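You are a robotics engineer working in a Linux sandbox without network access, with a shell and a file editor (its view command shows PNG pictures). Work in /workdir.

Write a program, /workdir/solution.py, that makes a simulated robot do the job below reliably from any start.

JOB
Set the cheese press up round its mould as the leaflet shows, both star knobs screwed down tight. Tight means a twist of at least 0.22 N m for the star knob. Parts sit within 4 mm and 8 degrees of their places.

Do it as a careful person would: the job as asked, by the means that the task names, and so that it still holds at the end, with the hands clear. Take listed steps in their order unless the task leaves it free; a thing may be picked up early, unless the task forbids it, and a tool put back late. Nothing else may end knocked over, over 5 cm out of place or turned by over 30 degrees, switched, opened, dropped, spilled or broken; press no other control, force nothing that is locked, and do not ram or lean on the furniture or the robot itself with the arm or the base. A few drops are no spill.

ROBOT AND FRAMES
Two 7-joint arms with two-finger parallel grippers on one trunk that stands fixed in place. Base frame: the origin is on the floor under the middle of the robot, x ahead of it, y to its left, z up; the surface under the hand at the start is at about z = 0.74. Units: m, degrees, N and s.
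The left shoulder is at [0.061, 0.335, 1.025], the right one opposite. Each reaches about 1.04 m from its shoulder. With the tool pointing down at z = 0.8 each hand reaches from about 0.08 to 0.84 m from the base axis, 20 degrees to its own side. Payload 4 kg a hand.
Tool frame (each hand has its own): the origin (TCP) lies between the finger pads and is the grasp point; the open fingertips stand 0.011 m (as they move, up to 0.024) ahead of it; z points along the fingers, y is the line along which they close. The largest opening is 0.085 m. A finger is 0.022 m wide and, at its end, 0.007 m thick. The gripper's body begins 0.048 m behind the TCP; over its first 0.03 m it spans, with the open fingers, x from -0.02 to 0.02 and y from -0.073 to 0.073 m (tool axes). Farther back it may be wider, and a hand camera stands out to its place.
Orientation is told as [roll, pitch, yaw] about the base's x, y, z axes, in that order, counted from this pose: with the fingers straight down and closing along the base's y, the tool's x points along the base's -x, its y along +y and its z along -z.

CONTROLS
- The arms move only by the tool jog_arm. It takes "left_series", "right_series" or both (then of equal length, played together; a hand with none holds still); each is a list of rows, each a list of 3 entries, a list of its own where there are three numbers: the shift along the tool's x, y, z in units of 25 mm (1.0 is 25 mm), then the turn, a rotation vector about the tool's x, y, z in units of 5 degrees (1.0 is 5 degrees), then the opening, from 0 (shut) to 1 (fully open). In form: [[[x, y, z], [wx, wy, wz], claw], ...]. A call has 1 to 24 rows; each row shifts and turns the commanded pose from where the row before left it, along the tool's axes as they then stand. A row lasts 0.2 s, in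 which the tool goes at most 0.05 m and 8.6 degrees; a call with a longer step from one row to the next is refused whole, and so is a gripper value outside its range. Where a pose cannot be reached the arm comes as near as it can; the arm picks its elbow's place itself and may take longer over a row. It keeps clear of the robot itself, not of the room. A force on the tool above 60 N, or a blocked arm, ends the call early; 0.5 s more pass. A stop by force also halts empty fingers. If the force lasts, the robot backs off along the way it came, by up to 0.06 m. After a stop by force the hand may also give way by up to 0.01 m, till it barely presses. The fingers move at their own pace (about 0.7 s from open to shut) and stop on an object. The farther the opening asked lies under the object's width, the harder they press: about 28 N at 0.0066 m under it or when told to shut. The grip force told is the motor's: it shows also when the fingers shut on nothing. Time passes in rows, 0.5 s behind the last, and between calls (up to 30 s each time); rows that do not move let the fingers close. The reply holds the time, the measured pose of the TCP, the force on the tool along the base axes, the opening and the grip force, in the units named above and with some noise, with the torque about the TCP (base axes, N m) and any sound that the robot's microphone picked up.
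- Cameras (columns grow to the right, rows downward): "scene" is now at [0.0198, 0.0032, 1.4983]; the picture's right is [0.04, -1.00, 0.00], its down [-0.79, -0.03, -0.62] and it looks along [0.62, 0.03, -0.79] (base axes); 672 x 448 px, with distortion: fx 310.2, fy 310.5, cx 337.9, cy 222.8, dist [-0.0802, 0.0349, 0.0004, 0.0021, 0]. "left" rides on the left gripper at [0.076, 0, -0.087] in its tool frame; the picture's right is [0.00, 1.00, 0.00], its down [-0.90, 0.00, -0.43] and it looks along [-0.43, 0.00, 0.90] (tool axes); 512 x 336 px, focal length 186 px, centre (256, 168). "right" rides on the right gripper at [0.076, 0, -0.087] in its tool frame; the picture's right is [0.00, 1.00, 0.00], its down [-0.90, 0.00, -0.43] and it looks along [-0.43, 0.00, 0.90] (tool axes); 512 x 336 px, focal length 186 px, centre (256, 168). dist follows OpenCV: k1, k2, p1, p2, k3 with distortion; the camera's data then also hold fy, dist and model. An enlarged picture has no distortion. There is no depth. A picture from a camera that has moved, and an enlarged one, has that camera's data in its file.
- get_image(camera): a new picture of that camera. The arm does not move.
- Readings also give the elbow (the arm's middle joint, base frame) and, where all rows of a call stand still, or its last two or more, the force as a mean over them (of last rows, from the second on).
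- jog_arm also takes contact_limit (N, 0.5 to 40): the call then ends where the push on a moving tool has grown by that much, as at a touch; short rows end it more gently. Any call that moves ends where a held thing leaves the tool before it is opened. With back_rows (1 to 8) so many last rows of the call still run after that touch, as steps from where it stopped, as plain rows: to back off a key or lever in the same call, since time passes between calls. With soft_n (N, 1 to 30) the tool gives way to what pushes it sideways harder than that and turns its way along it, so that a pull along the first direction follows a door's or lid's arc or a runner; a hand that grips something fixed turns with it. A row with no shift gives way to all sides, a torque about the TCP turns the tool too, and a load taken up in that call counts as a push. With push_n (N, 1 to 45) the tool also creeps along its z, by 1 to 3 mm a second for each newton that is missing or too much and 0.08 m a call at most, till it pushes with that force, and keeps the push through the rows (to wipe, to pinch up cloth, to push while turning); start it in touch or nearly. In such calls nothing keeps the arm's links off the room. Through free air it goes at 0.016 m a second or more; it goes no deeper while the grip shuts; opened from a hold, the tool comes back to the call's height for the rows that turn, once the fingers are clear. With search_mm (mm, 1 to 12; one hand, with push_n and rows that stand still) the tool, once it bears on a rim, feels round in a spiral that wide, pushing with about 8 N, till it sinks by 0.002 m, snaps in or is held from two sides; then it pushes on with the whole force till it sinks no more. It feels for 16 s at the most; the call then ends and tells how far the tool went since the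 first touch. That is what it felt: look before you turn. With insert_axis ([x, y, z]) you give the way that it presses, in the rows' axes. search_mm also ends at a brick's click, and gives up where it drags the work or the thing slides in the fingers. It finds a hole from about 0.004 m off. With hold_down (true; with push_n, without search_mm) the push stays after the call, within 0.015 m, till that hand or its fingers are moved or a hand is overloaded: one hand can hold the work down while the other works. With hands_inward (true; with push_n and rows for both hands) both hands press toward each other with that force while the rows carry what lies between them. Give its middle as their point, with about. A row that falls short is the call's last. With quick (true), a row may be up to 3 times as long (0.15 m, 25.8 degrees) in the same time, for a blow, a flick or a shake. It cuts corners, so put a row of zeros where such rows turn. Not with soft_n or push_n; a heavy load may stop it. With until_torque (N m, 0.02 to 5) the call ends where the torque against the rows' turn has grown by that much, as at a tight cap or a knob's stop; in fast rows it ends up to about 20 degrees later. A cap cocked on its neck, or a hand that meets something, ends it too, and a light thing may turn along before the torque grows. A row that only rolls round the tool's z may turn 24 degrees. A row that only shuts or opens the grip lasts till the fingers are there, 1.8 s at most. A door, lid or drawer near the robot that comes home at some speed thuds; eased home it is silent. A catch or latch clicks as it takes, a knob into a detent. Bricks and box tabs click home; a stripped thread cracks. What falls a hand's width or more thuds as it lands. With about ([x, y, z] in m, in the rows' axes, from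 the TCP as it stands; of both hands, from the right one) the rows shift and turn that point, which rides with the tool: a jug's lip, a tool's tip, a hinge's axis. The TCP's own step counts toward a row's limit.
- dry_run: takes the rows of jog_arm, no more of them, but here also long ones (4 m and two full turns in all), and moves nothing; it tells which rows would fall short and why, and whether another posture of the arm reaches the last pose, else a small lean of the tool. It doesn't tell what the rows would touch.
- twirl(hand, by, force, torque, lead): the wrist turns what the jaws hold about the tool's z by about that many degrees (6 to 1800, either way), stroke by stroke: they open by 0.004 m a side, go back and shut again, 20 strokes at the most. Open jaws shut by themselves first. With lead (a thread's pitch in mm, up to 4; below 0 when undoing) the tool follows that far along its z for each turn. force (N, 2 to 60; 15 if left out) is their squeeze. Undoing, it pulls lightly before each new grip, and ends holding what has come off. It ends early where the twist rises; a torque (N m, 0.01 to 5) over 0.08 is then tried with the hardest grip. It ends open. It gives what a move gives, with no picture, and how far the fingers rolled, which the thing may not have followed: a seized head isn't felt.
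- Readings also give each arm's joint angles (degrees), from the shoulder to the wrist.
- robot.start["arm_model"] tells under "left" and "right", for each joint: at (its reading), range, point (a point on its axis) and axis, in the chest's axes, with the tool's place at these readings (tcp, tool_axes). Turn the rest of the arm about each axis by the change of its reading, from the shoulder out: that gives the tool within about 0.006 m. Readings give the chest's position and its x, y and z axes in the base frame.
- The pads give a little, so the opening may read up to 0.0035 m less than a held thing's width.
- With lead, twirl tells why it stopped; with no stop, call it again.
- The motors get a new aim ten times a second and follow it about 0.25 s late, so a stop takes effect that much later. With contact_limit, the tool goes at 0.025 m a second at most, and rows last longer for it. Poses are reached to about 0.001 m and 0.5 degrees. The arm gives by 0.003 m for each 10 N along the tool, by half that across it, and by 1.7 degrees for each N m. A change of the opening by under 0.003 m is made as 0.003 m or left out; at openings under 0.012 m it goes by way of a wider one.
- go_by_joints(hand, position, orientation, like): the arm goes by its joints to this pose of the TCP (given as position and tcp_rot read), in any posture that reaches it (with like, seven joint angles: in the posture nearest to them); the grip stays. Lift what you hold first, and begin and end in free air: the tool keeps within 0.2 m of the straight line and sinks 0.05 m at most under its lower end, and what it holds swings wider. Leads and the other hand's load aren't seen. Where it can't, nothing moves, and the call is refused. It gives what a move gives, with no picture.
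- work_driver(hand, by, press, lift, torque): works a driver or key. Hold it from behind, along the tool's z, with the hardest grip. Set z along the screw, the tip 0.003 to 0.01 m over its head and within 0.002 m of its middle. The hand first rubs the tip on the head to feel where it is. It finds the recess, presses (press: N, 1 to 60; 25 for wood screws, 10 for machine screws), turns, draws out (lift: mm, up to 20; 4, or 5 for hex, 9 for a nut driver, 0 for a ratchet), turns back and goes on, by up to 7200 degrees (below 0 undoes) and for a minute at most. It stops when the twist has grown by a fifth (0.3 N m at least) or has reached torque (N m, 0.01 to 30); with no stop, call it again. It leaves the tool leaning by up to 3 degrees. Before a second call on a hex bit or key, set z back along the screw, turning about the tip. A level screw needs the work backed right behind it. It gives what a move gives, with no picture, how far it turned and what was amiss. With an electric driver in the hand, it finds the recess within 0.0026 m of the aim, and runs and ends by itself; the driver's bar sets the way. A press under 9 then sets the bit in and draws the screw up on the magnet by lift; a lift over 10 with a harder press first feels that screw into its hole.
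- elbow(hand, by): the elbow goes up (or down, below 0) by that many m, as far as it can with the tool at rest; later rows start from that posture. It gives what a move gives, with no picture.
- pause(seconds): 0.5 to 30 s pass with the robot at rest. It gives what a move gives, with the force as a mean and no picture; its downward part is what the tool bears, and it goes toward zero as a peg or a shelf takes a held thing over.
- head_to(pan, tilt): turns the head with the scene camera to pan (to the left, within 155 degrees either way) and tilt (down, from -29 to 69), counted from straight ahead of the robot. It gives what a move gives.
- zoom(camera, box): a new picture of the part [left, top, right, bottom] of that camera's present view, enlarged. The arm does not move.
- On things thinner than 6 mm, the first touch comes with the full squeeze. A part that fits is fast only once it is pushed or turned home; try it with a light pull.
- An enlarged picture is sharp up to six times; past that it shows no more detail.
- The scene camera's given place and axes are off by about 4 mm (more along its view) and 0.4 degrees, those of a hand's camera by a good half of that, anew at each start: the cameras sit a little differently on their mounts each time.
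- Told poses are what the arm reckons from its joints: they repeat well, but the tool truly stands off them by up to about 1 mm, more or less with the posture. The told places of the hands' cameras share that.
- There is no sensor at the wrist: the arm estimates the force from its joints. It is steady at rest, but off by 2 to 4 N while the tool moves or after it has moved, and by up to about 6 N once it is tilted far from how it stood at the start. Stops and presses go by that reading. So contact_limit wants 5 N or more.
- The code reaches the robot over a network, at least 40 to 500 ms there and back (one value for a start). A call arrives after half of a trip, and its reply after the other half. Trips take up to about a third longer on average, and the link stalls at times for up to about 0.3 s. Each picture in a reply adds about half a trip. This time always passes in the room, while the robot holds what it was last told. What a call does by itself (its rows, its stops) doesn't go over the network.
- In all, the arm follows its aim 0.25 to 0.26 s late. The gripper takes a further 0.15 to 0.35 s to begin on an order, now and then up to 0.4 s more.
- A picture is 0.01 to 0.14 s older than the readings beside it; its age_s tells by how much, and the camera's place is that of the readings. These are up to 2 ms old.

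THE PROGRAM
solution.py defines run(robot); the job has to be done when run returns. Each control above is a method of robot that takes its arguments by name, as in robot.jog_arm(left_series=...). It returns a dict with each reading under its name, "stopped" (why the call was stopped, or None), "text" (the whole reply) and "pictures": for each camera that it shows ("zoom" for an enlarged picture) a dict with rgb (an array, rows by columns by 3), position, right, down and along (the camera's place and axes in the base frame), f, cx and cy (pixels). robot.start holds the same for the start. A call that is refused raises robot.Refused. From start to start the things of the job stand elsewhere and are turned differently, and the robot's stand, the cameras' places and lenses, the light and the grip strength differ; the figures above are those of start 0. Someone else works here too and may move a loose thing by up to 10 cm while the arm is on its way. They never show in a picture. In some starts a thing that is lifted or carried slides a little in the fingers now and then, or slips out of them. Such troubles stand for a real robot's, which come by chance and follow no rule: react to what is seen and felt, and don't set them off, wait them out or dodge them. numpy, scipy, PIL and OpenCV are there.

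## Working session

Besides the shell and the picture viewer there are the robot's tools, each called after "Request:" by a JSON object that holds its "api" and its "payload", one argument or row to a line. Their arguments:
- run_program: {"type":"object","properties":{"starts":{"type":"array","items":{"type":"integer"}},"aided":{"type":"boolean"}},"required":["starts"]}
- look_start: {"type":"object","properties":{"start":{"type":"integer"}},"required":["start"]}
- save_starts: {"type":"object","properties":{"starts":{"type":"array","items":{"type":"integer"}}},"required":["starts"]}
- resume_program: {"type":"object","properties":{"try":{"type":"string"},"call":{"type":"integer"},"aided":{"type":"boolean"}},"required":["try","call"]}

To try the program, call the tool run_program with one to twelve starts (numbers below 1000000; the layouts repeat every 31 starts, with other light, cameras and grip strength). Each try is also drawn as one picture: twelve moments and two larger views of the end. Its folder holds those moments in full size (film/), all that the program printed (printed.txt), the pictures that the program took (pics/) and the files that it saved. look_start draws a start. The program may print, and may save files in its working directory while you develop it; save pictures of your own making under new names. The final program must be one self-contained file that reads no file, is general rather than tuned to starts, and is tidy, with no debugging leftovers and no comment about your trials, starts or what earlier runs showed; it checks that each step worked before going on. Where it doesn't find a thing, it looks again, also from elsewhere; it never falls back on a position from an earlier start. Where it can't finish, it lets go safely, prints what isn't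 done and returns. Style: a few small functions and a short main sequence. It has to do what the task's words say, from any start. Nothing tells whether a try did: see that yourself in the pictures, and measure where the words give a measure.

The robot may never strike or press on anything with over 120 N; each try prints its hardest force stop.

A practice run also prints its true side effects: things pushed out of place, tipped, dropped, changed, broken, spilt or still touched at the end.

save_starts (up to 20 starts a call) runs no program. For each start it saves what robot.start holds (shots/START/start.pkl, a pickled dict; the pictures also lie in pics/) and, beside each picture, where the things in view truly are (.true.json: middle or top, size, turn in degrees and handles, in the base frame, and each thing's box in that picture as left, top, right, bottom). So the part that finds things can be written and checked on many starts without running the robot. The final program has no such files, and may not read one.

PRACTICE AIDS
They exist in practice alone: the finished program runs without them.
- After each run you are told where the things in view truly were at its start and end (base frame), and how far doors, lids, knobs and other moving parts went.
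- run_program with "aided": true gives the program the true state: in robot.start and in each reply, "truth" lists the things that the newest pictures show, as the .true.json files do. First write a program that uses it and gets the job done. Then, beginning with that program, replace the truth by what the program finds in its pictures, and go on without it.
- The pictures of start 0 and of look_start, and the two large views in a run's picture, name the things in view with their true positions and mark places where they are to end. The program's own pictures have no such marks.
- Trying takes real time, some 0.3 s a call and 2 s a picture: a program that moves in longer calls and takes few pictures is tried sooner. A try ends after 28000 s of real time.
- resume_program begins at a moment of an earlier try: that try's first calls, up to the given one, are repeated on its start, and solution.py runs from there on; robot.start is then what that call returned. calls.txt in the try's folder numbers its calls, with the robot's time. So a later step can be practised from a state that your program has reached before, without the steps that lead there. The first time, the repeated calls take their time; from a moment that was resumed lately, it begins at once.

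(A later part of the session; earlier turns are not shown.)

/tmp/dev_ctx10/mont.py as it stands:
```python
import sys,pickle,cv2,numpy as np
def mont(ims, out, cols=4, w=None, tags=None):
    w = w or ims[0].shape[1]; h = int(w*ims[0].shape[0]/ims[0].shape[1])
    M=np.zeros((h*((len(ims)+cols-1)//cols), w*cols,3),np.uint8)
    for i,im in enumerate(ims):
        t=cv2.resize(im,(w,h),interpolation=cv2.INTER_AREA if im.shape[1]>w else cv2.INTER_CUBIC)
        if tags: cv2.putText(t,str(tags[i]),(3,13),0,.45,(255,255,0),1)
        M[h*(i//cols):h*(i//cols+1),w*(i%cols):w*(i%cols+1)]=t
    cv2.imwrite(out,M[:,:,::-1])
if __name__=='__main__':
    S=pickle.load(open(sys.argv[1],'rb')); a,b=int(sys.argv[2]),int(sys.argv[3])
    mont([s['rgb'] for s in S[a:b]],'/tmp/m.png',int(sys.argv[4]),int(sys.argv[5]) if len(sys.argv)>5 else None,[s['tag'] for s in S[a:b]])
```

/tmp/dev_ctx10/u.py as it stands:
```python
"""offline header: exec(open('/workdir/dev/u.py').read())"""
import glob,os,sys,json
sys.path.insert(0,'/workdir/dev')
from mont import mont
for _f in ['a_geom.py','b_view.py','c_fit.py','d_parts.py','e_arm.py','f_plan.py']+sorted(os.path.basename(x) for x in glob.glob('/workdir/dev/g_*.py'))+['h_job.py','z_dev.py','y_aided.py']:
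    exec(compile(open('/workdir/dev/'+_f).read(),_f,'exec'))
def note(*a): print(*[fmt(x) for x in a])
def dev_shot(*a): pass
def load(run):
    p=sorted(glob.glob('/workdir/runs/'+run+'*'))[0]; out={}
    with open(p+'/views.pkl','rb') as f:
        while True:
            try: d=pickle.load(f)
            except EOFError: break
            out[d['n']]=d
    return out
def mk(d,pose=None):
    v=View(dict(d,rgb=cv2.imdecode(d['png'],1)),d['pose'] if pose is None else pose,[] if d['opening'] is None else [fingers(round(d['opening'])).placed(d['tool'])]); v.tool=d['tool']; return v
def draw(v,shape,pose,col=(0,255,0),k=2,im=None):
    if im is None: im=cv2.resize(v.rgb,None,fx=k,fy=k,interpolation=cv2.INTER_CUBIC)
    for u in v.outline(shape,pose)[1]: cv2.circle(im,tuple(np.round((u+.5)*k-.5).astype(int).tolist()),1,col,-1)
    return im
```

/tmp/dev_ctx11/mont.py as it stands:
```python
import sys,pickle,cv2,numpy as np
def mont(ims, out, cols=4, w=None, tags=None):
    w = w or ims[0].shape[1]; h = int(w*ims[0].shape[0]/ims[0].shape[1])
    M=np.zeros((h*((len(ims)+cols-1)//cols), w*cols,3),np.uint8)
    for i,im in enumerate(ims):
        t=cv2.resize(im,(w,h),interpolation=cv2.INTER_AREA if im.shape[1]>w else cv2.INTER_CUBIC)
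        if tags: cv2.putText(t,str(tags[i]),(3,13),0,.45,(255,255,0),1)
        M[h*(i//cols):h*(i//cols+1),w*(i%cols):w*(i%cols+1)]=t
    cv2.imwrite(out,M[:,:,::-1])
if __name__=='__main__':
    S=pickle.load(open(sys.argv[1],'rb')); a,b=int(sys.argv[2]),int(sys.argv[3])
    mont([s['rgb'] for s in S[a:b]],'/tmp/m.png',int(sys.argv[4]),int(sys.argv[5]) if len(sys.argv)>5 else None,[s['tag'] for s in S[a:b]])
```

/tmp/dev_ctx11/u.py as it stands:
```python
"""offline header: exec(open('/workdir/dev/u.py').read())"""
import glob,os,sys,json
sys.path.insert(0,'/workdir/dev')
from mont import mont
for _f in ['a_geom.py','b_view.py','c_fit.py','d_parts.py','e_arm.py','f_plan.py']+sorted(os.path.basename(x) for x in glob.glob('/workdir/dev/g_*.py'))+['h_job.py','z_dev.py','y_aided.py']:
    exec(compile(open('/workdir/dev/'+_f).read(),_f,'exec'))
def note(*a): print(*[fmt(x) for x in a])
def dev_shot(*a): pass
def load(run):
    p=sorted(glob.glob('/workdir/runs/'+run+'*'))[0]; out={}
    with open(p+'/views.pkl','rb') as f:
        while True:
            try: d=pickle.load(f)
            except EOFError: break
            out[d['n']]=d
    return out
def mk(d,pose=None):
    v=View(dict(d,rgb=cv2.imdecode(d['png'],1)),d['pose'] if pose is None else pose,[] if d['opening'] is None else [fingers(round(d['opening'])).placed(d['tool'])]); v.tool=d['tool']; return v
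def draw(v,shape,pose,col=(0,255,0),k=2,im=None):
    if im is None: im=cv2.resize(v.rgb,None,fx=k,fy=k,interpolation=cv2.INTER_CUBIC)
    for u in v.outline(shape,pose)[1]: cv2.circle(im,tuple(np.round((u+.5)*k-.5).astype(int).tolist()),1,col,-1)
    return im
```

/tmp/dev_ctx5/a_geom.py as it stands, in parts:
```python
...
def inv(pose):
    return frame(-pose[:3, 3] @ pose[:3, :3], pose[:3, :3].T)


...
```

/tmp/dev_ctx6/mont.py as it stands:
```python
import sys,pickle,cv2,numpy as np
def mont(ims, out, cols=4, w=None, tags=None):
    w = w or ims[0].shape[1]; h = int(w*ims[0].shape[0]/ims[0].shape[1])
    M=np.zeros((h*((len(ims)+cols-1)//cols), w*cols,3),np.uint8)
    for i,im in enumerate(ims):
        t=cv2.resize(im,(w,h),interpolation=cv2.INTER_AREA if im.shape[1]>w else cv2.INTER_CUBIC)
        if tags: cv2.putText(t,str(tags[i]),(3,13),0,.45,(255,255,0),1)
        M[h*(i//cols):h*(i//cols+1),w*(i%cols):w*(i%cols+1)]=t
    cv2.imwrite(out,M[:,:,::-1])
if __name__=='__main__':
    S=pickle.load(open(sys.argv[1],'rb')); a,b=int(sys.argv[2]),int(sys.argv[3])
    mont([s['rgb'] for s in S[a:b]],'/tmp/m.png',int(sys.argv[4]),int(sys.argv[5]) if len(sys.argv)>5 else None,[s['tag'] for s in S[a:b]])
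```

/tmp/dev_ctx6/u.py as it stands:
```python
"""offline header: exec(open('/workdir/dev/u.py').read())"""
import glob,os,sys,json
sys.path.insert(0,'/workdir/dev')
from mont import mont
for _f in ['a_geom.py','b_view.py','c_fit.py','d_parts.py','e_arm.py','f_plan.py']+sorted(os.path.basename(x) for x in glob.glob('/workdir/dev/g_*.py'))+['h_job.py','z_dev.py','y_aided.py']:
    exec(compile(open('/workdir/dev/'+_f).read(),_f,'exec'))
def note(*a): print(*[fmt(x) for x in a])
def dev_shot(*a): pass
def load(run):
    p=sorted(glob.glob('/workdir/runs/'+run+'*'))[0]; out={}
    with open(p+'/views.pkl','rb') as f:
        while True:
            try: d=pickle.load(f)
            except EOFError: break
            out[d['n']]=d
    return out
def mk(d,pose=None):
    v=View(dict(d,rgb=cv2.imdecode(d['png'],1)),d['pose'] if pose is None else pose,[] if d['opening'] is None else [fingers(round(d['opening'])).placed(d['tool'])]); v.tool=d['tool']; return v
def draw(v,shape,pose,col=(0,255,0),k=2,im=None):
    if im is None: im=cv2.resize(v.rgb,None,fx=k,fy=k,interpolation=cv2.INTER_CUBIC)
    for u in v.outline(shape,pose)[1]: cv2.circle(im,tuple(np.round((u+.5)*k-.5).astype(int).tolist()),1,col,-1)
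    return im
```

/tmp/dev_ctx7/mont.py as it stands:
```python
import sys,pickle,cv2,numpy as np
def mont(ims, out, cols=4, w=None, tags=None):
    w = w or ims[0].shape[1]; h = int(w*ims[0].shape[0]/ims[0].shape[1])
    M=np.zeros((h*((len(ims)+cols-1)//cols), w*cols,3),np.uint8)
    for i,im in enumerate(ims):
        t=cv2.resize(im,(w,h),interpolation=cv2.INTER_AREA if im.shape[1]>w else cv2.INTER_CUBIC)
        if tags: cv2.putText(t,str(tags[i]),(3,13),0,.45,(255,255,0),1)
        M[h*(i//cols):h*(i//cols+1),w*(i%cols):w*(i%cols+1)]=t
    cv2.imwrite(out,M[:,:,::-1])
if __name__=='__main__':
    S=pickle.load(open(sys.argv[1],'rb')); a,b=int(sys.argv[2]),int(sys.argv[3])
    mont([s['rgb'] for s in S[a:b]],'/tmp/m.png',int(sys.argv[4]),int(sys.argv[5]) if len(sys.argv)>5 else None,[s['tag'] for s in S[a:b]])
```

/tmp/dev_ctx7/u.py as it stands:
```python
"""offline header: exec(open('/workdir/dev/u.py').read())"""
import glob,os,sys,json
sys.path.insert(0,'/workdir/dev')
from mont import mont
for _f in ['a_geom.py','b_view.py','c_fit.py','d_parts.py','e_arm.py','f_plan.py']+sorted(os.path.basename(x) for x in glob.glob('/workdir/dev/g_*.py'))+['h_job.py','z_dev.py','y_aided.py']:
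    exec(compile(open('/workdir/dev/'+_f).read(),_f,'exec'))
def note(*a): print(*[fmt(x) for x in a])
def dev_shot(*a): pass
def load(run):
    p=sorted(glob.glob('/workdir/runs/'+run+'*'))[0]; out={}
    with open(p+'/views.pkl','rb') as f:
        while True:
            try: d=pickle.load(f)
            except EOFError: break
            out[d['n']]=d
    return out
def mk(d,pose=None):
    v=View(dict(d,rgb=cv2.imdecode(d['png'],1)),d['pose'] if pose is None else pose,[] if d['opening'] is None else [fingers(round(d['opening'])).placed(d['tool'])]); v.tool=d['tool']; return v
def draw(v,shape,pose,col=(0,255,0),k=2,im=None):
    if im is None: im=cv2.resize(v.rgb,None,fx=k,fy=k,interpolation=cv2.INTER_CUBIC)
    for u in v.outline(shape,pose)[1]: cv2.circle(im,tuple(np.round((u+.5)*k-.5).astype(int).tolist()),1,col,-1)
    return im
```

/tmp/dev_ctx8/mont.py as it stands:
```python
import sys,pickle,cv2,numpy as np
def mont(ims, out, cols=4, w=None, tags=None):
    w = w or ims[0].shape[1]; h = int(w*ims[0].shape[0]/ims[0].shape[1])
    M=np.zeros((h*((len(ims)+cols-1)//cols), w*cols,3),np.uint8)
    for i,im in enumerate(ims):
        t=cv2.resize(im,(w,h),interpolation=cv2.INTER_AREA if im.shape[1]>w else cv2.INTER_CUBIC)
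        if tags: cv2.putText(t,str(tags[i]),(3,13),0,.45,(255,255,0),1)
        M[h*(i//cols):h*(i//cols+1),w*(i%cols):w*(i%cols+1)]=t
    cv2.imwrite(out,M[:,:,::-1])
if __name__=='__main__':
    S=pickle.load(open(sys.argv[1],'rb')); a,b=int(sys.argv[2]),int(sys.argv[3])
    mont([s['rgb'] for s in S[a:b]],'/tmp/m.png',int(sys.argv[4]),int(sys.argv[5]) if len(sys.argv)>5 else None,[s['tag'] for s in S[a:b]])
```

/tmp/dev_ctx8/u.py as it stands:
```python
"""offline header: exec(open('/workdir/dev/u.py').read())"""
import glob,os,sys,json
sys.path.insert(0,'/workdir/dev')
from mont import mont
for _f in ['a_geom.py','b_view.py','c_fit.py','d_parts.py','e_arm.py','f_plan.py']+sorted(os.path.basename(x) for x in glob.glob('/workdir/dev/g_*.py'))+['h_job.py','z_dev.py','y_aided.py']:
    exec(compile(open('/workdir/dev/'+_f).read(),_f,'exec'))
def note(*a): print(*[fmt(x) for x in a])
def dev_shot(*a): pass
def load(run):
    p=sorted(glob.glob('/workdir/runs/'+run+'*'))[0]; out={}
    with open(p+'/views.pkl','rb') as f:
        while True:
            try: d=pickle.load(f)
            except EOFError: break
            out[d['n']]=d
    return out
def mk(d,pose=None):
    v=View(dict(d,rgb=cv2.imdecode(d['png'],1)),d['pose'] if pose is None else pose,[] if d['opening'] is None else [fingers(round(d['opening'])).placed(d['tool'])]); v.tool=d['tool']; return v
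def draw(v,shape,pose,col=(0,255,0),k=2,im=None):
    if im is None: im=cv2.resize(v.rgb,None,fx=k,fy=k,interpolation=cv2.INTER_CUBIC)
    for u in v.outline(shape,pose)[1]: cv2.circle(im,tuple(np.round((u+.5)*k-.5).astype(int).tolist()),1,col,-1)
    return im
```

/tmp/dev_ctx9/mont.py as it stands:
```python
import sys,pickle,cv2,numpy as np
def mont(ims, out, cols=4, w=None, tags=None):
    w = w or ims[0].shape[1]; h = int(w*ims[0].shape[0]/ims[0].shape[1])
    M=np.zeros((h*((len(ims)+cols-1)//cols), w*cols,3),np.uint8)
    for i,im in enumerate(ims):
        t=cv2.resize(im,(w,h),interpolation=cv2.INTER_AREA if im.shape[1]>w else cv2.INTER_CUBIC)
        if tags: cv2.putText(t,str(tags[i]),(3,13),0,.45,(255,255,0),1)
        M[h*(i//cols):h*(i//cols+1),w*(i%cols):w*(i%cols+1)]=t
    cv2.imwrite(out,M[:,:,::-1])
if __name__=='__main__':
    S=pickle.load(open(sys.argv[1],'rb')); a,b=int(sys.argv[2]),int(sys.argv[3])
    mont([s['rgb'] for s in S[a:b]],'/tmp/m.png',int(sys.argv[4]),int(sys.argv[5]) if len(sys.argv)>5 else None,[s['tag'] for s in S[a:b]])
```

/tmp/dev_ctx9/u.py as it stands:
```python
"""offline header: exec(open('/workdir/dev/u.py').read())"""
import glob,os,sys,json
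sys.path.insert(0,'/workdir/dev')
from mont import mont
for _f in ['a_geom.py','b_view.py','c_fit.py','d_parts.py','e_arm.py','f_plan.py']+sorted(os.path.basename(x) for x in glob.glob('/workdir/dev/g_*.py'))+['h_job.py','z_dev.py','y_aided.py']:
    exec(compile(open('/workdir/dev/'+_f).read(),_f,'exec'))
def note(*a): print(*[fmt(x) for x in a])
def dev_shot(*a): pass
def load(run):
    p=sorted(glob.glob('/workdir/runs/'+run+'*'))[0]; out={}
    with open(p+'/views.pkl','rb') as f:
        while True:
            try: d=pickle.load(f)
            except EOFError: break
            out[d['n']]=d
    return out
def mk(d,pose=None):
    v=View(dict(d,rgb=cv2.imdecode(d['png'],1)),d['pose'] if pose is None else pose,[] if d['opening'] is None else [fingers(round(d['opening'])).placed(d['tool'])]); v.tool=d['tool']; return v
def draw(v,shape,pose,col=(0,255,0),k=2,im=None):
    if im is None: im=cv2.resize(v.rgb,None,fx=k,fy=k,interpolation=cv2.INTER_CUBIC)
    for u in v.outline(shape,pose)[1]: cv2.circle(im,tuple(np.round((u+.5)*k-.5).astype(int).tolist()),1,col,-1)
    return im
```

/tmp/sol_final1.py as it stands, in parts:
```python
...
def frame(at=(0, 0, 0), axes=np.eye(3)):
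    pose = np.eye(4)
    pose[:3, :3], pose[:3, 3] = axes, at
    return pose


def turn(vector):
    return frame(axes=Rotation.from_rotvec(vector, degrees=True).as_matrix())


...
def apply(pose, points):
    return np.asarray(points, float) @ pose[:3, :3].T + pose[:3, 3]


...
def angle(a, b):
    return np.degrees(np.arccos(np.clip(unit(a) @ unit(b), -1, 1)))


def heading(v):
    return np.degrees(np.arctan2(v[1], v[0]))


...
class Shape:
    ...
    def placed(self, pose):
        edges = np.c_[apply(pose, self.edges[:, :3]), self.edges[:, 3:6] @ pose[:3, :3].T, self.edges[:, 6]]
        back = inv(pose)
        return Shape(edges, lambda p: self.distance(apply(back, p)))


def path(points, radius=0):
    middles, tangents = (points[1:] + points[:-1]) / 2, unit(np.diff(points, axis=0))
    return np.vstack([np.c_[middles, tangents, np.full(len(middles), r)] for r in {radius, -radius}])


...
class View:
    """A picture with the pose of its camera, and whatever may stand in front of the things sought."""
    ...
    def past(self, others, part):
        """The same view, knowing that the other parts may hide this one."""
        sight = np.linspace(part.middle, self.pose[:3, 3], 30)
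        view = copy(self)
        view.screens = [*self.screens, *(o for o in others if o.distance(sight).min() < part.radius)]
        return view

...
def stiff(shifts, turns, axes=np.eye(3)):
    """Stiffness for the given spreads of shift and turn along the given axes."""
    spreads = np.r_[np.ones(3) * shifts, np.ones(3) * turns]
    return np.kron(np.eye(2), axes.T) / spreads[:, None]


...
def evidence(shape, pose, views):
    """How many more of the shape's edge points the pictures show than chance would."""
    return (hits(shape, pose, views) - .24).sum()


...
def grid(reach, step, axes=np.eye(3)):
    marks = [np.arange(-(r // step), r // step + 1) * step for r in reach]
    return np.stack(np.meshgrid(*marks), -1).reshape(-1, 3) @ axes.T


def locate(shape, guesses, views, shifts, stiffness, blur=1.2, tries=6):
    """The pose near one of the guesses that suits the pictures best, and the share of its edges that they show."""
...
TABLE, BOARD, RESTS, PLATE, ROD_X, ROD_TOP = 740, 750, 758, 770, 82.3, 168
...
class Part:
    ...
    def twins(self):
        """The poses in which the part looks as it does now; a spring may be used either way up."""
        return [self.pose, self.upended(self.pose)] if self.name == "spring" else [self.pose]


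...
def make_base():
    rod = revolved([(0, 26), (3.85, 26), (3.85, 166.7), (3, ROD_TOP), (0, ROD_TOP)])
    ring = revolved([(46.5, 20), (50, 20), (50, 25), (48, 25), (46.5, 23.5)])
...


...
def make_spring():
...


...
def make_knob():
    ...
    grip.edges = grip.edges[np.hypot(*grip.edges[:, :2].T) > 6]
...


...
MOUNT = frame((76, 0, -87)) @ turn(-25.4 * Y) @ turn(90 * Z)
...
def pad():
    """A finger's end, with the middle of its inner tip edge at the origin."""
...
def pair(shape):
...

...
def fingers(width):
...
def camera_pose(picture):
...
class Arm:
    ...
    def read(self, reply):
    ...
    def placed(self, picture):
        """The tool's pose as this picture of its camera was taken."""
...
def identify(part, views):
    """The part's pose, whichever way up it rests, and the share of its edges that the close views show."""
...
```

View /workdir/runs/038_start25/film.png

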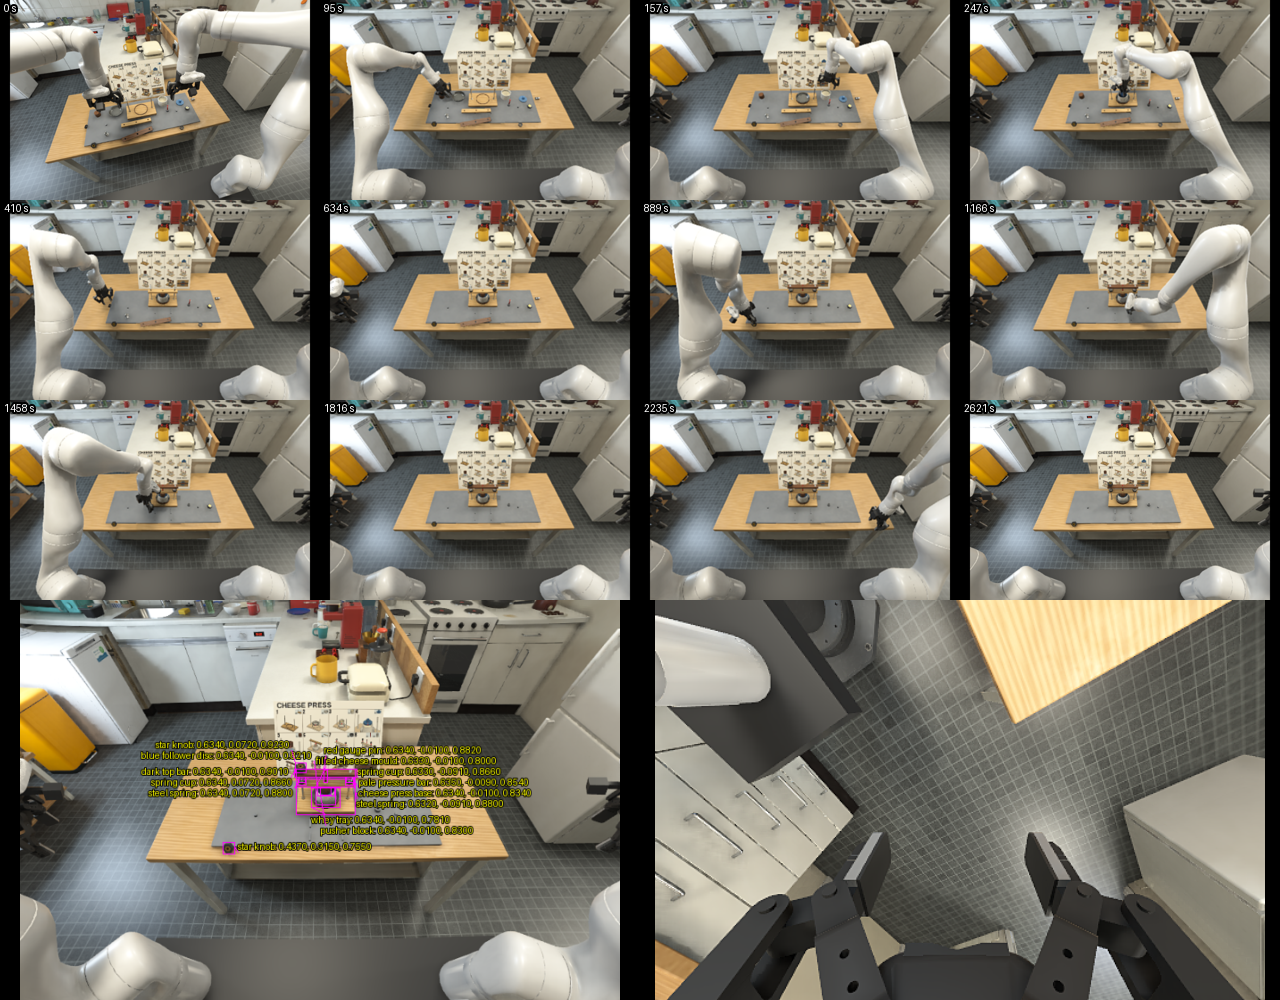

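```bash
cd /workdir && python3 - <<'E'
import sys; sys.path.insert(0,'dev')
from mont import mont
import cv2
ns=[387,389,391,395,415,418,800,803,806,810,966,968]
mont([cv2.imread(f'runs/038_start25/pics/{n}_zoom.png')[:,:,::-1].copy() for n in ns],'/tmp/m.png',4,380,ns)
E
```

```text
(no output)
```

View /tmp/m.png

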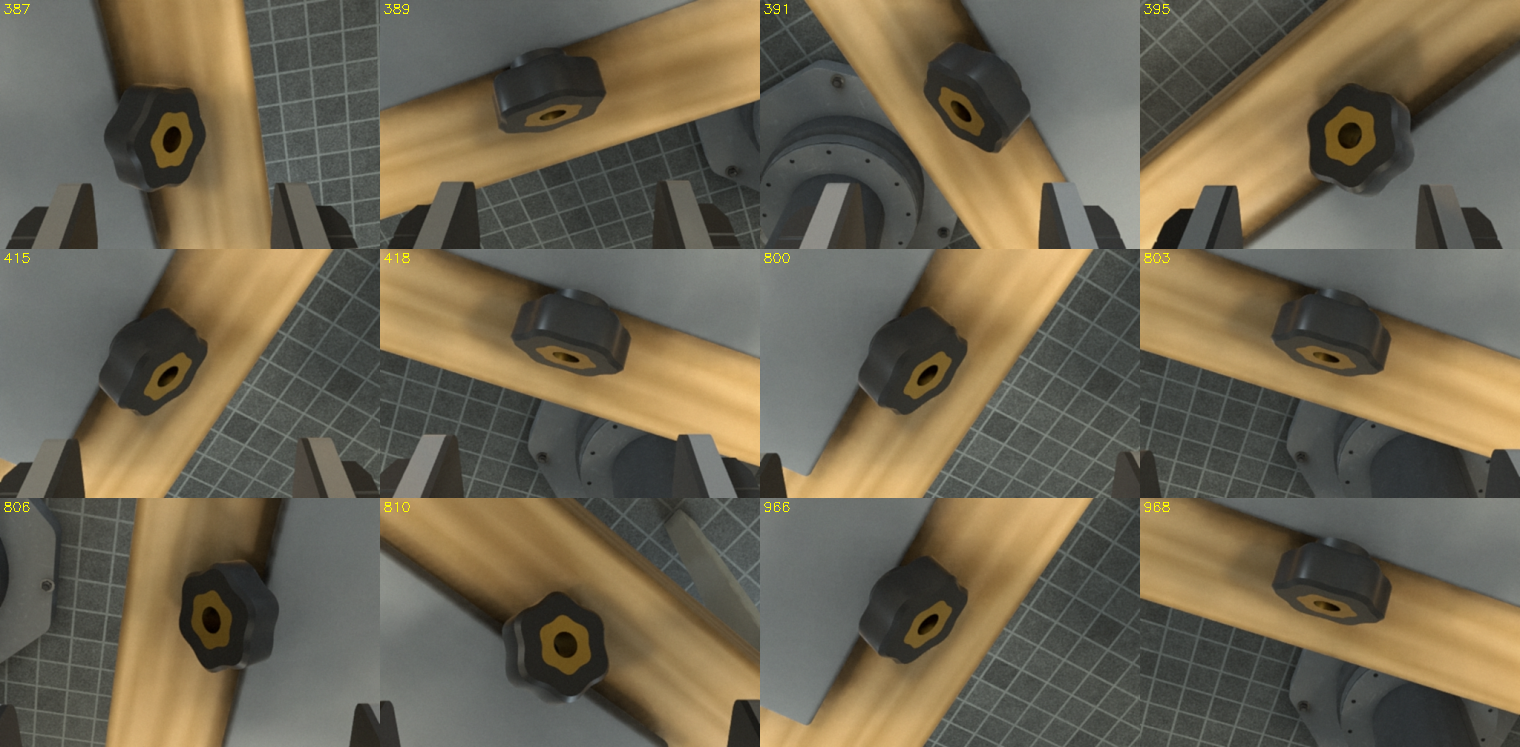

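```bash
cd /workdir && ls runs/038_start25/pics | head -12 && cat > dev/p.py <<'E'
"""offline views from a try's pics folder: exec after u.py"""
def pic(run,n,kind='zoom'):
    b=f'/workdir/runs/{run}/pics/{n:03d}_{kind}'
    return dict(json.load(open(b+'.json')),rgb=cv2.imread(b+'.png')[:,:,::-1].copy())
def pic_numbers(run):
    return sorted(int(os.path.basename(f).split('_')[0]) for f in glob.glob(f'/workdir/runs/{run}/pics/*_zoom.json'))
def mount_from(run,ns):
    views=[View(pic(run,n),MOUNT) for n in ns]
    pads = pair(pad().placed(frame((0, 42.65, 10.95))))
    pose, score = locate(pads, [np.eye(4)], views, grid((8, 8, 10), 1), stiff(5, .1), 1)
    return inv(pose)@MOUNT,score
def pview(run,n,mount,opening=None):
    p=pic(run,n); tool=camera_pose(p)@inv(MOUNT)
    v=View(p,tool@mount,[] if opening is None else [fingers(round(opening)).placed(tool)]); v.tool=tool; return v
E
cat > /tmp/k25.py <<'E'
exec(open('/workdir/dev/u.py').read()); exec(open('/workdir/dev/p.py').read())
R='038_start25'; ns=pic_numbers(R); print(ns[:6])
m,s=mount_from(R,ns[:2]); print(s)
ims=[]
for tilts in [(0,14,30,90),(0,14,30,48,90)]:
  for group in [(387,389),(387,389,391),(387,389,391,395),(415,418),(800,803),(800,803,806,810),(966,968)]:
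    k=make_knob(); k.tilts=tilts; k.pose=frame((440,313,747))
    vs=[pview(R,n,m,46) for n in group]; t=time.time()
    pose,score=identify(k,vs); print(tilts,group,round(score,2),round(angle(pose[:3,2],Z)),apply(pose,9.5*Z),round(evidence(k.shape,pose,vs)),round(time.time()-t,1))
E
OMP_NUM_THREADS=1 python3 /tmp/k25.py | grep -v ends
```

```text
000_left.json
000_left.png
000_right.json
000_right.png
000_scene.json
000_scene.png
001_zoom.json
001_zoom.png
002_zoom.json
002_zoom.png
006_zoom.json
006_zoom.png
[1, 2, 6, 7, 12, 13]
0.885829864981142
(0, 14, 30, 90) (387, 389) 0.31 42 [437.59 314.31 757.81] 33 6.3
(0, 14, 30, 90) (387, 389, 391) 0.18 33 [437.23 314.78 756.78] -40 9.2
(0, 14, 30, 90) (387, 389, 391, 395) 0.38 47 [437.98 315.19 756.51] 131 12.5
(0, 14, 30, 90) (415, 418) 0.2 30 [436.46 314.71 754.6 ] -17 6.3
(0, 14, 30, 90) (800, 803) 0.19 29 [436.3  314.85 754.76] -21 6.2
(0, 14, 30, 90) (800, 803, 806, 810) 0.35 45 [437.75 315.46 756.42] 105 12.5
(0, 14, 30, 90) (966, 968) 0.2 35 [436.76 314.8  755.51] -18 6.2
(0, 14, 30, 48, 90) (387, 389) 0.58 50 [438.22 315.25 757.08] 158 8.1
(0, 14, 30, 48, 90) (387, 389, 391) 0.55 50 [438.15 315.3  757.05] 218 11.7
(0, 14, 30, 48, 90) (387, 389, 391, 395) 0.57 50 [438.19 315.25 757.15] 311 15.8
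(0, 14, 30, 48, 90) (415, 418) 0.55 50 [437.88 315.22 756.76] 151 7.9
(0, 14, 30, 48, 90) (800, 803) 0.55 50 [437.87 315.2  757.04] 150 7.8
(0, 14, 30, 48, 90) (800, 803, 806, 810) 0.59 50 [437.94 315.24 757.15] 325 15.5
(0, 14, 30, 48, 90) (966, 968) 0.56 50 [437.83 315.21 756.52] 157 7.6
```

View /workdir/runs/038_start28/film.png

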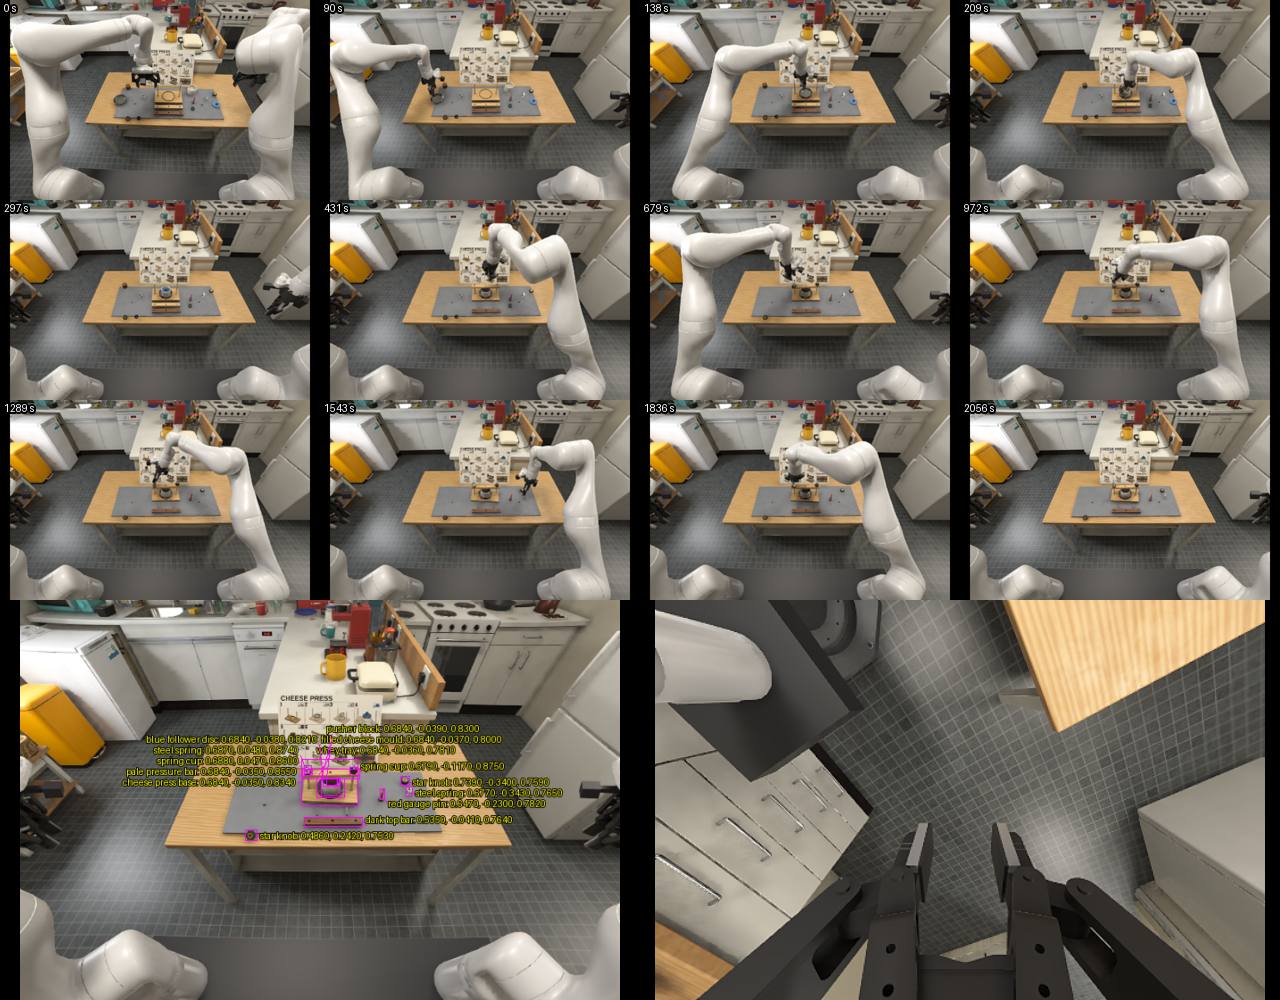

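```bash
cd /workdir && python3 - <<'E'
import json,glob,numpy as np
fs=sorted(glob.glob(f'/workdir/runs/038_start28/pics/*_zoom.json'),key=lambda f:int(f.split('/')[-1].split('_')[0]))
out=[]
for f in fs:
    j=json.load(open(f)); p=np.array(j['position'])*1000; n=int(f.split('/')[-1][:-10])
    if 250<n<440: out.append(f"{n}:{p.round().astype(int).tolist()}f{round(j['f'])}")
print(' '.join(out).replace(', ',','))
E
sed -n 225,330p runs/038_start28/calls.txt | grep -v zoom | awk '{printf "%s:%s%s ", $1,$2,($4=="jog_arm"?"":$4)}'
```

```text
252:[651,-242,907]f803 254:[668,-265,880]f740 261:[672,-199,1041]f835 262:[672,-199,1041]f392 263:[672,-199,1041]f990 270:[635,-211,1032]f929 271:[635,-211,1032]f396 276:[634,-61,1044]f931 277:[634,-61,1044]f314 282:[732,105,917]f795 285:[637,88,917]f794 288:[684,101,922]f763 293:[718,27,1084]f812 294:[718,27,1083]f378 295:[718,27,1083]f1114 303:[682,128,1059]f920 304:[682,128,1059]f421 309:[606,-3,1056]f919 310:[606,-3,1056]f340 313:[597,-73,1072]f390 316:[673,58,1071]f389 318:[681,129,1056]f921 319:[681,128,1056]f418 321:[611,10,1058]f920 322:[611,10,1058]f347 325:[720,88,1033]f774 332:[686,72,1097]f832 333:[686,72,1096]f425 334:[686,72,1096]f1113 339:[687,71,1097]f857 340:[687,71,1097]f424 341:[687,71,1097]f1113 348:[686,72,1097]f857 349:[686,72,1097]f426 350:[686,72,1097]f1114 362:[672,58,1070]f388 366:[596,-73,1070]f389 369:[22,0,1501]f1044 370:[22,0,1501]f1043 371:[22,0,1501]f1103 372:[22,0,1501]f1097 373:[22,0,1501]f1061 374:[22,0,1501]f1061 377:[707,-266,914]f779 379:[741,-356,915]f780 383:[692,-368,928]f757 391:[694,48,1089]f804 392:[694,48,1089]f403 393:[694,48,1089]f1114 402:[694,49,1089]f803 403:[694,49,1089]f404 404:[694,49,1089]f1114 411:[695,48,1090]f800 412:[695,48,1090]f404 413:[695,48,1090]f1113 429:[646,-141,1063]f383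 433:[619,8,1073]f387 436:[668,-261,920]f782 438:[752,-309,920]f782
225:575.5elbow 229:581.2 230:586.6 231:588.3 232:590.1 233:592.6 234:595.0 237:601.2 238:602.6 239:603.8elbow 242:617.1 243:618.6 244:624.2 245:625.8 247:630.4 248:631.7elbow 250:641.8 252:644.6 253:646.5 254:647.5 255:651.3 259:656.5 260:661.9 261:663.3 262:665.2 263:667.6 264:671.5 265:672.6elbow 268:678.8 269:679.8 270:681.0elbow 273:690.8 274:692.7 276:698.5 277:699.5 279:704.9 282:710.7 285:726.8 287:729.6 288:731.5 289:733.9 290:739.5 291:740.4 292:741.6elbow 296:747.3 297:750.4 298:751.6 299:753.3 303:758.9 304:762.0 305:768.3 306:770.2 307:771.9 311:777.5 312:780.3 313:784.8 314:786.6 315:792.2 316:793.4elbow 317:795.6 318:797.8 319:799.7 320:802.1 321:804.2 323:810.0 324:811.1 326:819.7 327:822.0 
```

```bash
cd /workdir && python3 - <<'E'
import sys; sys.path.insert(0,'dev')
from mont import mont
import cv2
ns=[276,288,293,295,303,309,318,321,325,332,339,348]
mont([cv2.imread(f'runs/038_start28/pics/{n}_zoom.png')[:,:,::-1].copy() for n in ns],'/tmp/m.png',4,400,ns)
E
```

```text
(no output)
```

View /tmp/m.png

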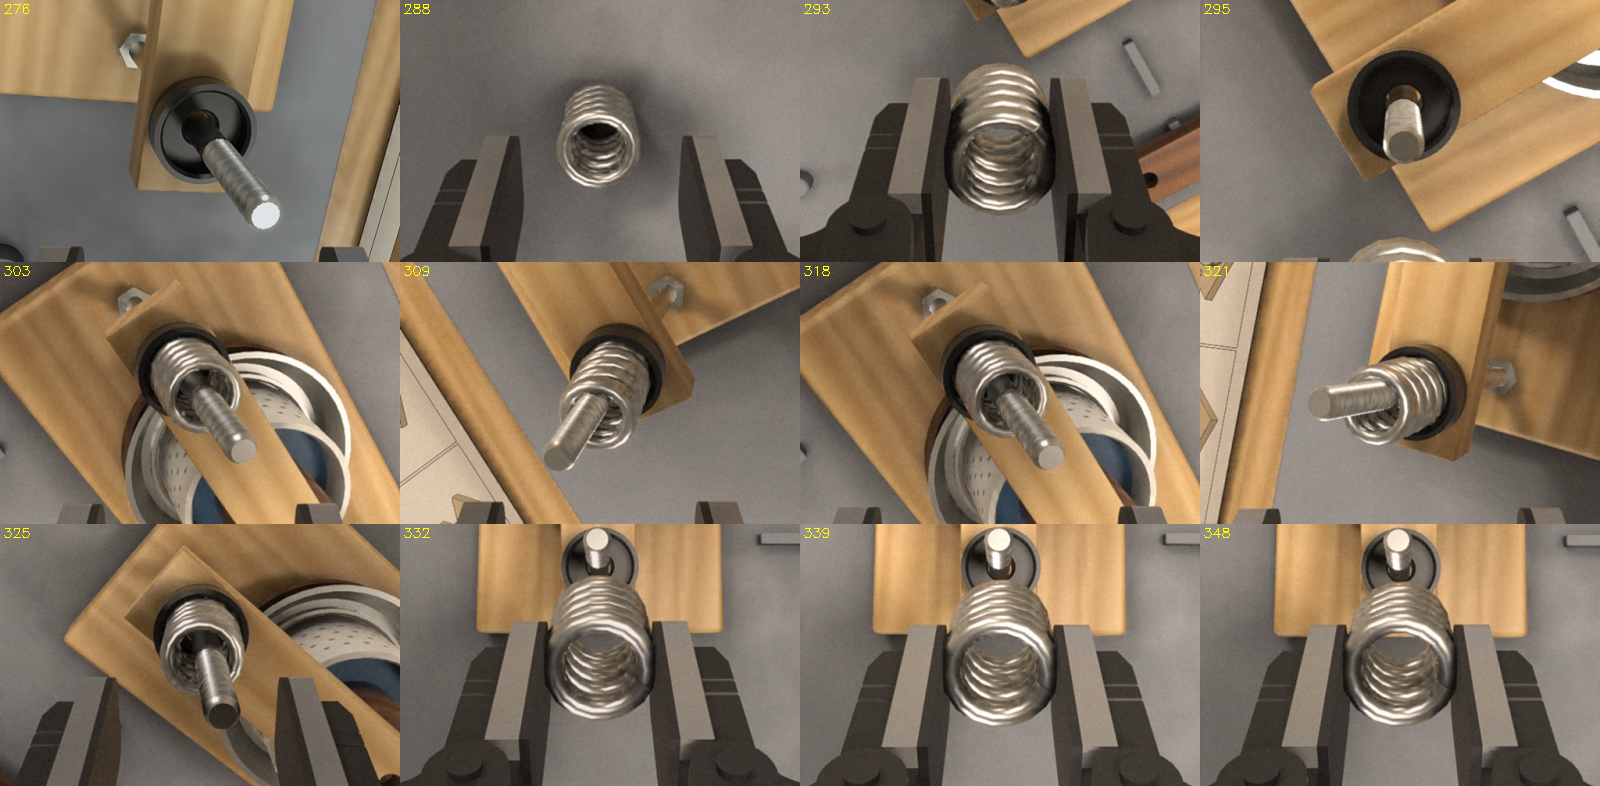

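```bash
cd /workdir && cat > /tmp/k28.py <<'E'
exec(open('/workdir/dev/u.py').read()); exec(open('/workdir/dev/p.py').read())
R='038_start28'; ns=pic_numbers(R); print(ns[:6])
m,s=mount_from(R,ns[:2]); print(s)
base=make_base(); base.pose=frame((690,-40,750))@turn(91*Z)
def fb(ns,op):
    vs=[pview(R,n,m,op) for n in ns]
    p,s=locate(base.shape,[base.pose@turn(b*Z) for b in (0,-3,3)],vs,grid((8,8,0),1),stiff((5,5,.02),(.01,.01,1)),tries=4); print('base',ns,s,p[:3,3],heading(p[:3,0]),'rod',apply(p,ROD_X*X)); base.pose=p
fb((294,295),22); fb((304,310),35); fb((319,322),35)
ims=[]
for group in [(303,309),(318,321),(303,309,318,321)]:
    k=make_spring(); k.pose=frame(apply(base.pose,(ROD_X,0,112)))
    vs=[pview(R,n,m,35).past([base],k) for n in group]
    pose,score=identify(k,vs); k.pose=pose; pose=max(k.twins(),key=lambda p:p[2,2])
    print(group,round(score,2),'tilt',round(angle(pose[:3,2],Z),1),pose[:3,2],'foot',pose[:3,3]-apply(base.pose,(ROD_X,0,114.5)),'mid',k.middle-apply(base.pose,(ROD_X,0,129.5)),round(evidence(k.shape,pose,vs)))
    if len(group)==2: ims+=[draw(v,k.shape,k.pose,k=3)[150:850,350:1200] for v in vs]
mont(ims,'/tmp/m.png',4,400)
for g in ((333,334),(340,341),(349,350)): fb(g,22)
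for n in (293,332,339,348):
    v=pview(R,n,m,22); k=make_spring()
    pose,score=locate(k.shape,[v.tool@frame((0,0,22))@turn(180*X)@turn((0,t,0))@frame(-9*Z)@turn(s*Z) for s in range(0,360,30) for t in (0,-11,11,-22,22)],[v],grid((8,3,12),.8,v.tool[:3,:3]),stiff(3,5),.8)
    print(n,round(score,2),'tool',v.tool[:3,3],round(angle(v.tool[:3,2],-Z)),'foot',pose[:3,3],'tilt',round(angle(pose[:3,2],Z),1),'hold',(inv(v.tool)@pose)[:3,3])
E
OMP_NUM_THREADS=1 python3 /tmp/k28.py | grep -v ends
```

```text
[1, 2, 6, 7, 12, 13]
0.9080425267637791
base (294, 295) 0.284886828927135 [688.45 -39.57 750.  ] 90.64431985188794 rod [687.52  42.73 750.  ]
base (304, 310) 0.23707610331471793 [689.09 -39.4  750.  ] 90.67025307124449 rod [688.13  42.9  750.  ]
base (319, 322) 0.28322067524649924 [688.94 -40.75 750.01] 90.87547589742202 rod [687.69  41.54 750.01]
(303, 309) 0.4 tilt 1.0 [ 0.02 -0.01  1.  ] foot [-0.06  4.22 -4.  ] mid [ 0.18  4.12 -5.16] 36
(318, 321) 0.43 tilt 0.5 [ 0.   -0.01  1.  ] foot [-0.24  4.09 -5.23] mid [-0.21  3.96 -6.39] 44
(303, 309, 318, 321) 0.41 tilt 0.7 [ 0.   -0.01  1.  ] foot [-0.3   4.01 -5.05] mid [-0.25  3.85 -6.21] 81
base (333, 334) 0.29270181359875397 [688.79 -39.69 750.01] 90.58368380123183 rod [687.95  42.6  750.01]
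base (340, 341) 0.30471809265410615 [688.89 -39.56 750.01] 90.63591020567677 rod [687.98  42.74 750.01]
base (349, 350) 0.3042542620910016 [688.8  -39.74 750.01] 90.61212989131948 rod [687.92  42.56 750.  ]
293 0.6 tool [668.75  54.91 982.82] 12 foot [671.65  53.37 949.53] tilt 1.2 hold [-3.58 -0.1  33.26]
332 0.56 tool [686.36  88.18 982.23] 33 foot [687.01  71.2  945.95] tilt 10.2 hold [-5.54 -0.33 39.68]
339 0.52 tool [686.82  88.14 982.43] 33 foot [687.65  70.12 949.19] tilt 11.0 hold [-2.78 -0.52 37.72]
348 0.53 tool [686.38  88.26 982.62] 33 foot [687.36  70.43 944.88] tilt 11.1 hold [-5.66 -0.57 41.36]
```

View /tmp/m.png

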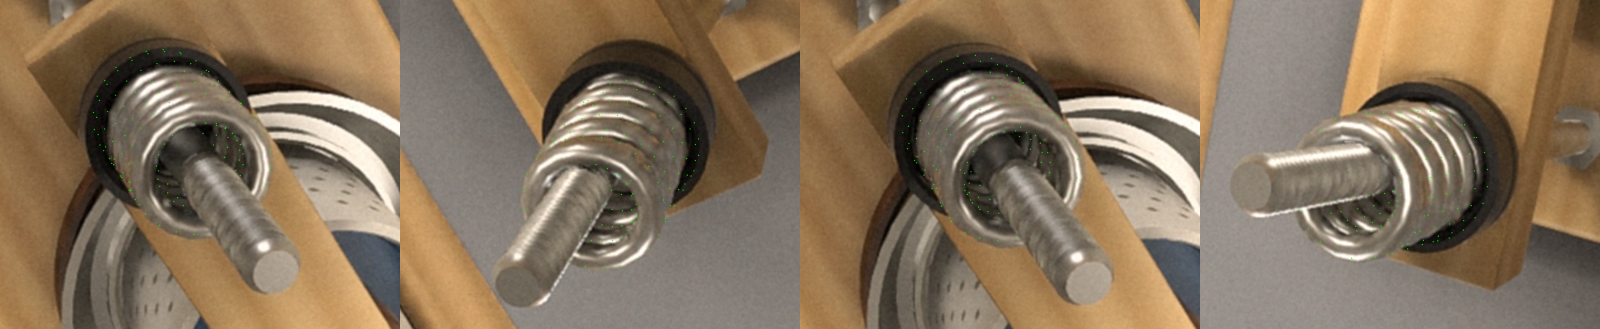

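```bash
cd /workdir/runs && python3 - <<'E'
import glob,re,numpy as np
def nums(s): return [float(x) for x in re.findall(r'-?\d+\.?\d*',s)]
rows={}
for d in sorted(glob.glob('03[167]_*')):
    L=[l.split('] ',1)[-1].strip() for l in open(d+'/log.txt')]
    for i,l in enumerate(L):
        m=re.match(r'placed ([a-z ]+) (\[.*)',l)
        if m: rows.setdefault(m.group(1),[]).append(nums(m.group(2)))
    # dark bar story
    k=[i for i,l in enumerate(L) if l.startswith('placed pin')]
    if not k: continue
    out=[]
    for l in L[k[-1]:]:
        if l.startswith('placed pin'): v=nums(l); out.append(f'pin z{v[2]:.1f} t{v[3]:.1f}')
        if l.startswith('plan dark'): out.append(re.sub(r'\.\d\d','',l[14:]))
        if l.startswith('held dark'): out.append(l.split()[3])
        if l.startswith('lowered'): out.append(f'low{nums(l)[2]:.0f}')
        if l.startswith('felt'): out.append(f'felt{nums(l)[2]:.0f}')
        if l.startswith('placed dark'): v=nums(l); out.append(f'=> z{v[2]:.1f} t{v[3]:.1f}'); break
    print(d[:3],d[9:],' '.join(out))
for k,v in rows.items():
    v=np.array(v); lat=np.hypot(v[:,0],v[:,1])
    print(k,len(v),'lat',np.percentile(lat,[50,90,100]).round(1),'z',np.percentile(v[:,2],[0,10,50,90,100]).round(1),'tilt',np.percentile(v[:,3],[50,90,100]).round(1))
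E
```

```text
031 124 pin z1.5 t1.4 1 (right 18 12 83 -90) steady low0 => z0.7 t1.6
031 125 pin z0.7 t0.0 1 (right 3 0 89 97) steady low0 => z0.7 t2.3
031 126 pin z0.9 t0.3 6 (left 35 22 -86 80) steady low1 => z-0.5 t1.0
031 127 pin z0.6 t0.1 1 (right 12 12 94 -89) steady low-0 => z1.8 t2.3
031 128 pin z0.4 t0.6 2 (left 22 22 89 84) steady low-0 => z-1.0 t1.7
031 129 pin z0.4 t0.2 9 (left 33 33 90 87) steady low5 felt4 SLID low0 => z0.1 t1.8
031 130 pin z1.0 t0.9 inf None 4 (right 22 22 -86 -92) steady low0 => z-0.3 t1.0
031 131 pin z1.4 t0.2 1 (right 0 0 110 91) steady low0 => z1.0 t0.3
031 132 pin z1.6 t0.8 9 (right 33 33 94 -88) SLID low1 => z0.3 t2.3
031 133 pin z1.2 t0.7 6 (right 33 22 85 -88) steady low0 => z0.3 t2.1
031 134 pin z0.7 t0.1 0 (right 0 0 89 95) steady low-0 => z0.9 t1.2
031 135 pin z0.3 t0.1 6 (right 33 33 94 74) steady low-0 => z2.3 t2.5
036 12 pin z0.6 t0.1 0 (right 0 0 90 89) steady low1 => z0.3 t1.1
036 13 pin z1.4 t0.7 5 (right 30 33 88 -90) steady low0 => z0.5 t0.5
036 14 pin z0.9 t1.6 5 (right 30 22 82 -91) steady low1 => z0.8 t3.4
036 15 pin z1.3 t0.2 0 (right 0 0 89 89) steady low0 => z0.7 t1.4
036 16 pin z-0.2 t0.3 inf None 1 (right 0 0 85 88) steady low2 => z0.0 t1.5
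036 17 pin z1.6 t0.1 1 (right 12 12 88 91) steady low-1 => z0.5 t1.8
036 18 pin z1.1 t0.1 0 (right 0 0 89 89) steady low-0 => z0.3 t0.8
036 19 pin z1.3 t1.7 1 (left 12 12 89 90) steady low0 => z0.1 t2.0
036 20 pin z-0.2 t1.3 4 (right 30 33 61 -90) steady low-0 => z-0.8 t1.4
036 21 pin z1.4 t1.6 8 (right 45 45 -83 -90) steady low0 => z-0.5 t0.5
036 22 pin z1.3 t0.3 0 (right 0 0 90 91) steady low-0 => z0.7 t1.1
036 23 pin z1.0 t0.4 1 (left 12 12 -89 -89) steady low1 => z1.7 t2.9
037 186 pin z0.6 t0.5 2 (right 17 12 83 -90) steady low-0 => z-0.2 t1.2
037 187 pin z0.3 t0.1 1 (right 3 0 89 95) SLID low-0 => z-0.1 t0.5
037 188 pin z0.7 t0.3 4 (left 26 12 -88 87) SLID low2 => z-0.3 t2.0
037 189 pin z1.2 t0.2 1 (right 12 12 94 -89) steady low-0 => z-0.1 t0.5
037 190 pin z1.8 t1.8 2 (left 22 22 -90 -90) steady low0 => z1.1 t0.3
037 191 pin z0.6 t2.2 6 (left 33 33 90 90) steady low0 => z-0.5 t1.6
037 192 pin z0.8 t1.7 inf None 5 (right 33 33 -92 -93) steady low0 => z-0.2 t0.5
037 193 pin z0.6 t0.3 1 (right 0 0 -70 89) steady low9 felt-0 => z1.1 t0.4
037 194 pin z1.0 t1.0 7 (right 22 22 94 -88) SLID low0 => z-0.4 t0.9
037 195 pin z1.5 t2.1 8 (left 31 12 -86 94) SLID low1 => z0.5 t1.5
037 196 pin z2.1 t0.4 0 (right 0 0 90 89) steady low-0 => z3.7 t0.9
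037 197 pin z1.1 t1.3 6 (left 33 33 94 90) 8 (left 33 33 -87 90) SLID low0 => z-0.1 t1.7
tray 36 lat [1.1 1.5 2.1] z [0.5 1.  1.6 2.  2.7] tilt [0.8 1.  1.1]
mould 36 lat [1.2 2.2 2.6] z [-0.3  0.4  0.9  1.5  2.1] tilt [0.8 1.2 1.4]
follower 36 lat [0.7 1.2 1.6] z [-0.6 -0.2  1.   1.6  2.9] tilt [0.5 1.2 1.4]
pusher block 36 lat [0.9 1.6 2.2] z [0.6 0.7 1.4 2.  2.9] tilt [0.4 1.1 1.8]
pale bar 36 lat [0.7 1.6 2.4] z [-0.4 -0.   0.7  1.5  1.8] tilt [0.5 1.1 8. ]
spring cup 72 lat [0.7 1.2 1.8] z [-5.1  0.   1.2  2.   2.6] tilt [0.7 1.7 6.3]
spring 74 lat [1.4 3.5 9.4] z [-8.6 -5.1  0.   2.3  3.6] tilt [ 1.5  3.  24.3]
pin 39 lat [1.1 2.2 5. ] z [-0.2  0.4  1.   1.7  2.8] tilt [0.5 2.1 9.8]
dark bar 36 lat [0.9 1.5 2.2] z [-1.  -0.5  0.4  1.4  3.7] tilt [1.4 2.3 3.4]
knob 86 lat [0.6 1.1 5.1] z [-0.8 -0.2  0.6  1.   2. ] tilt [0.3 0.6 0.7]
```

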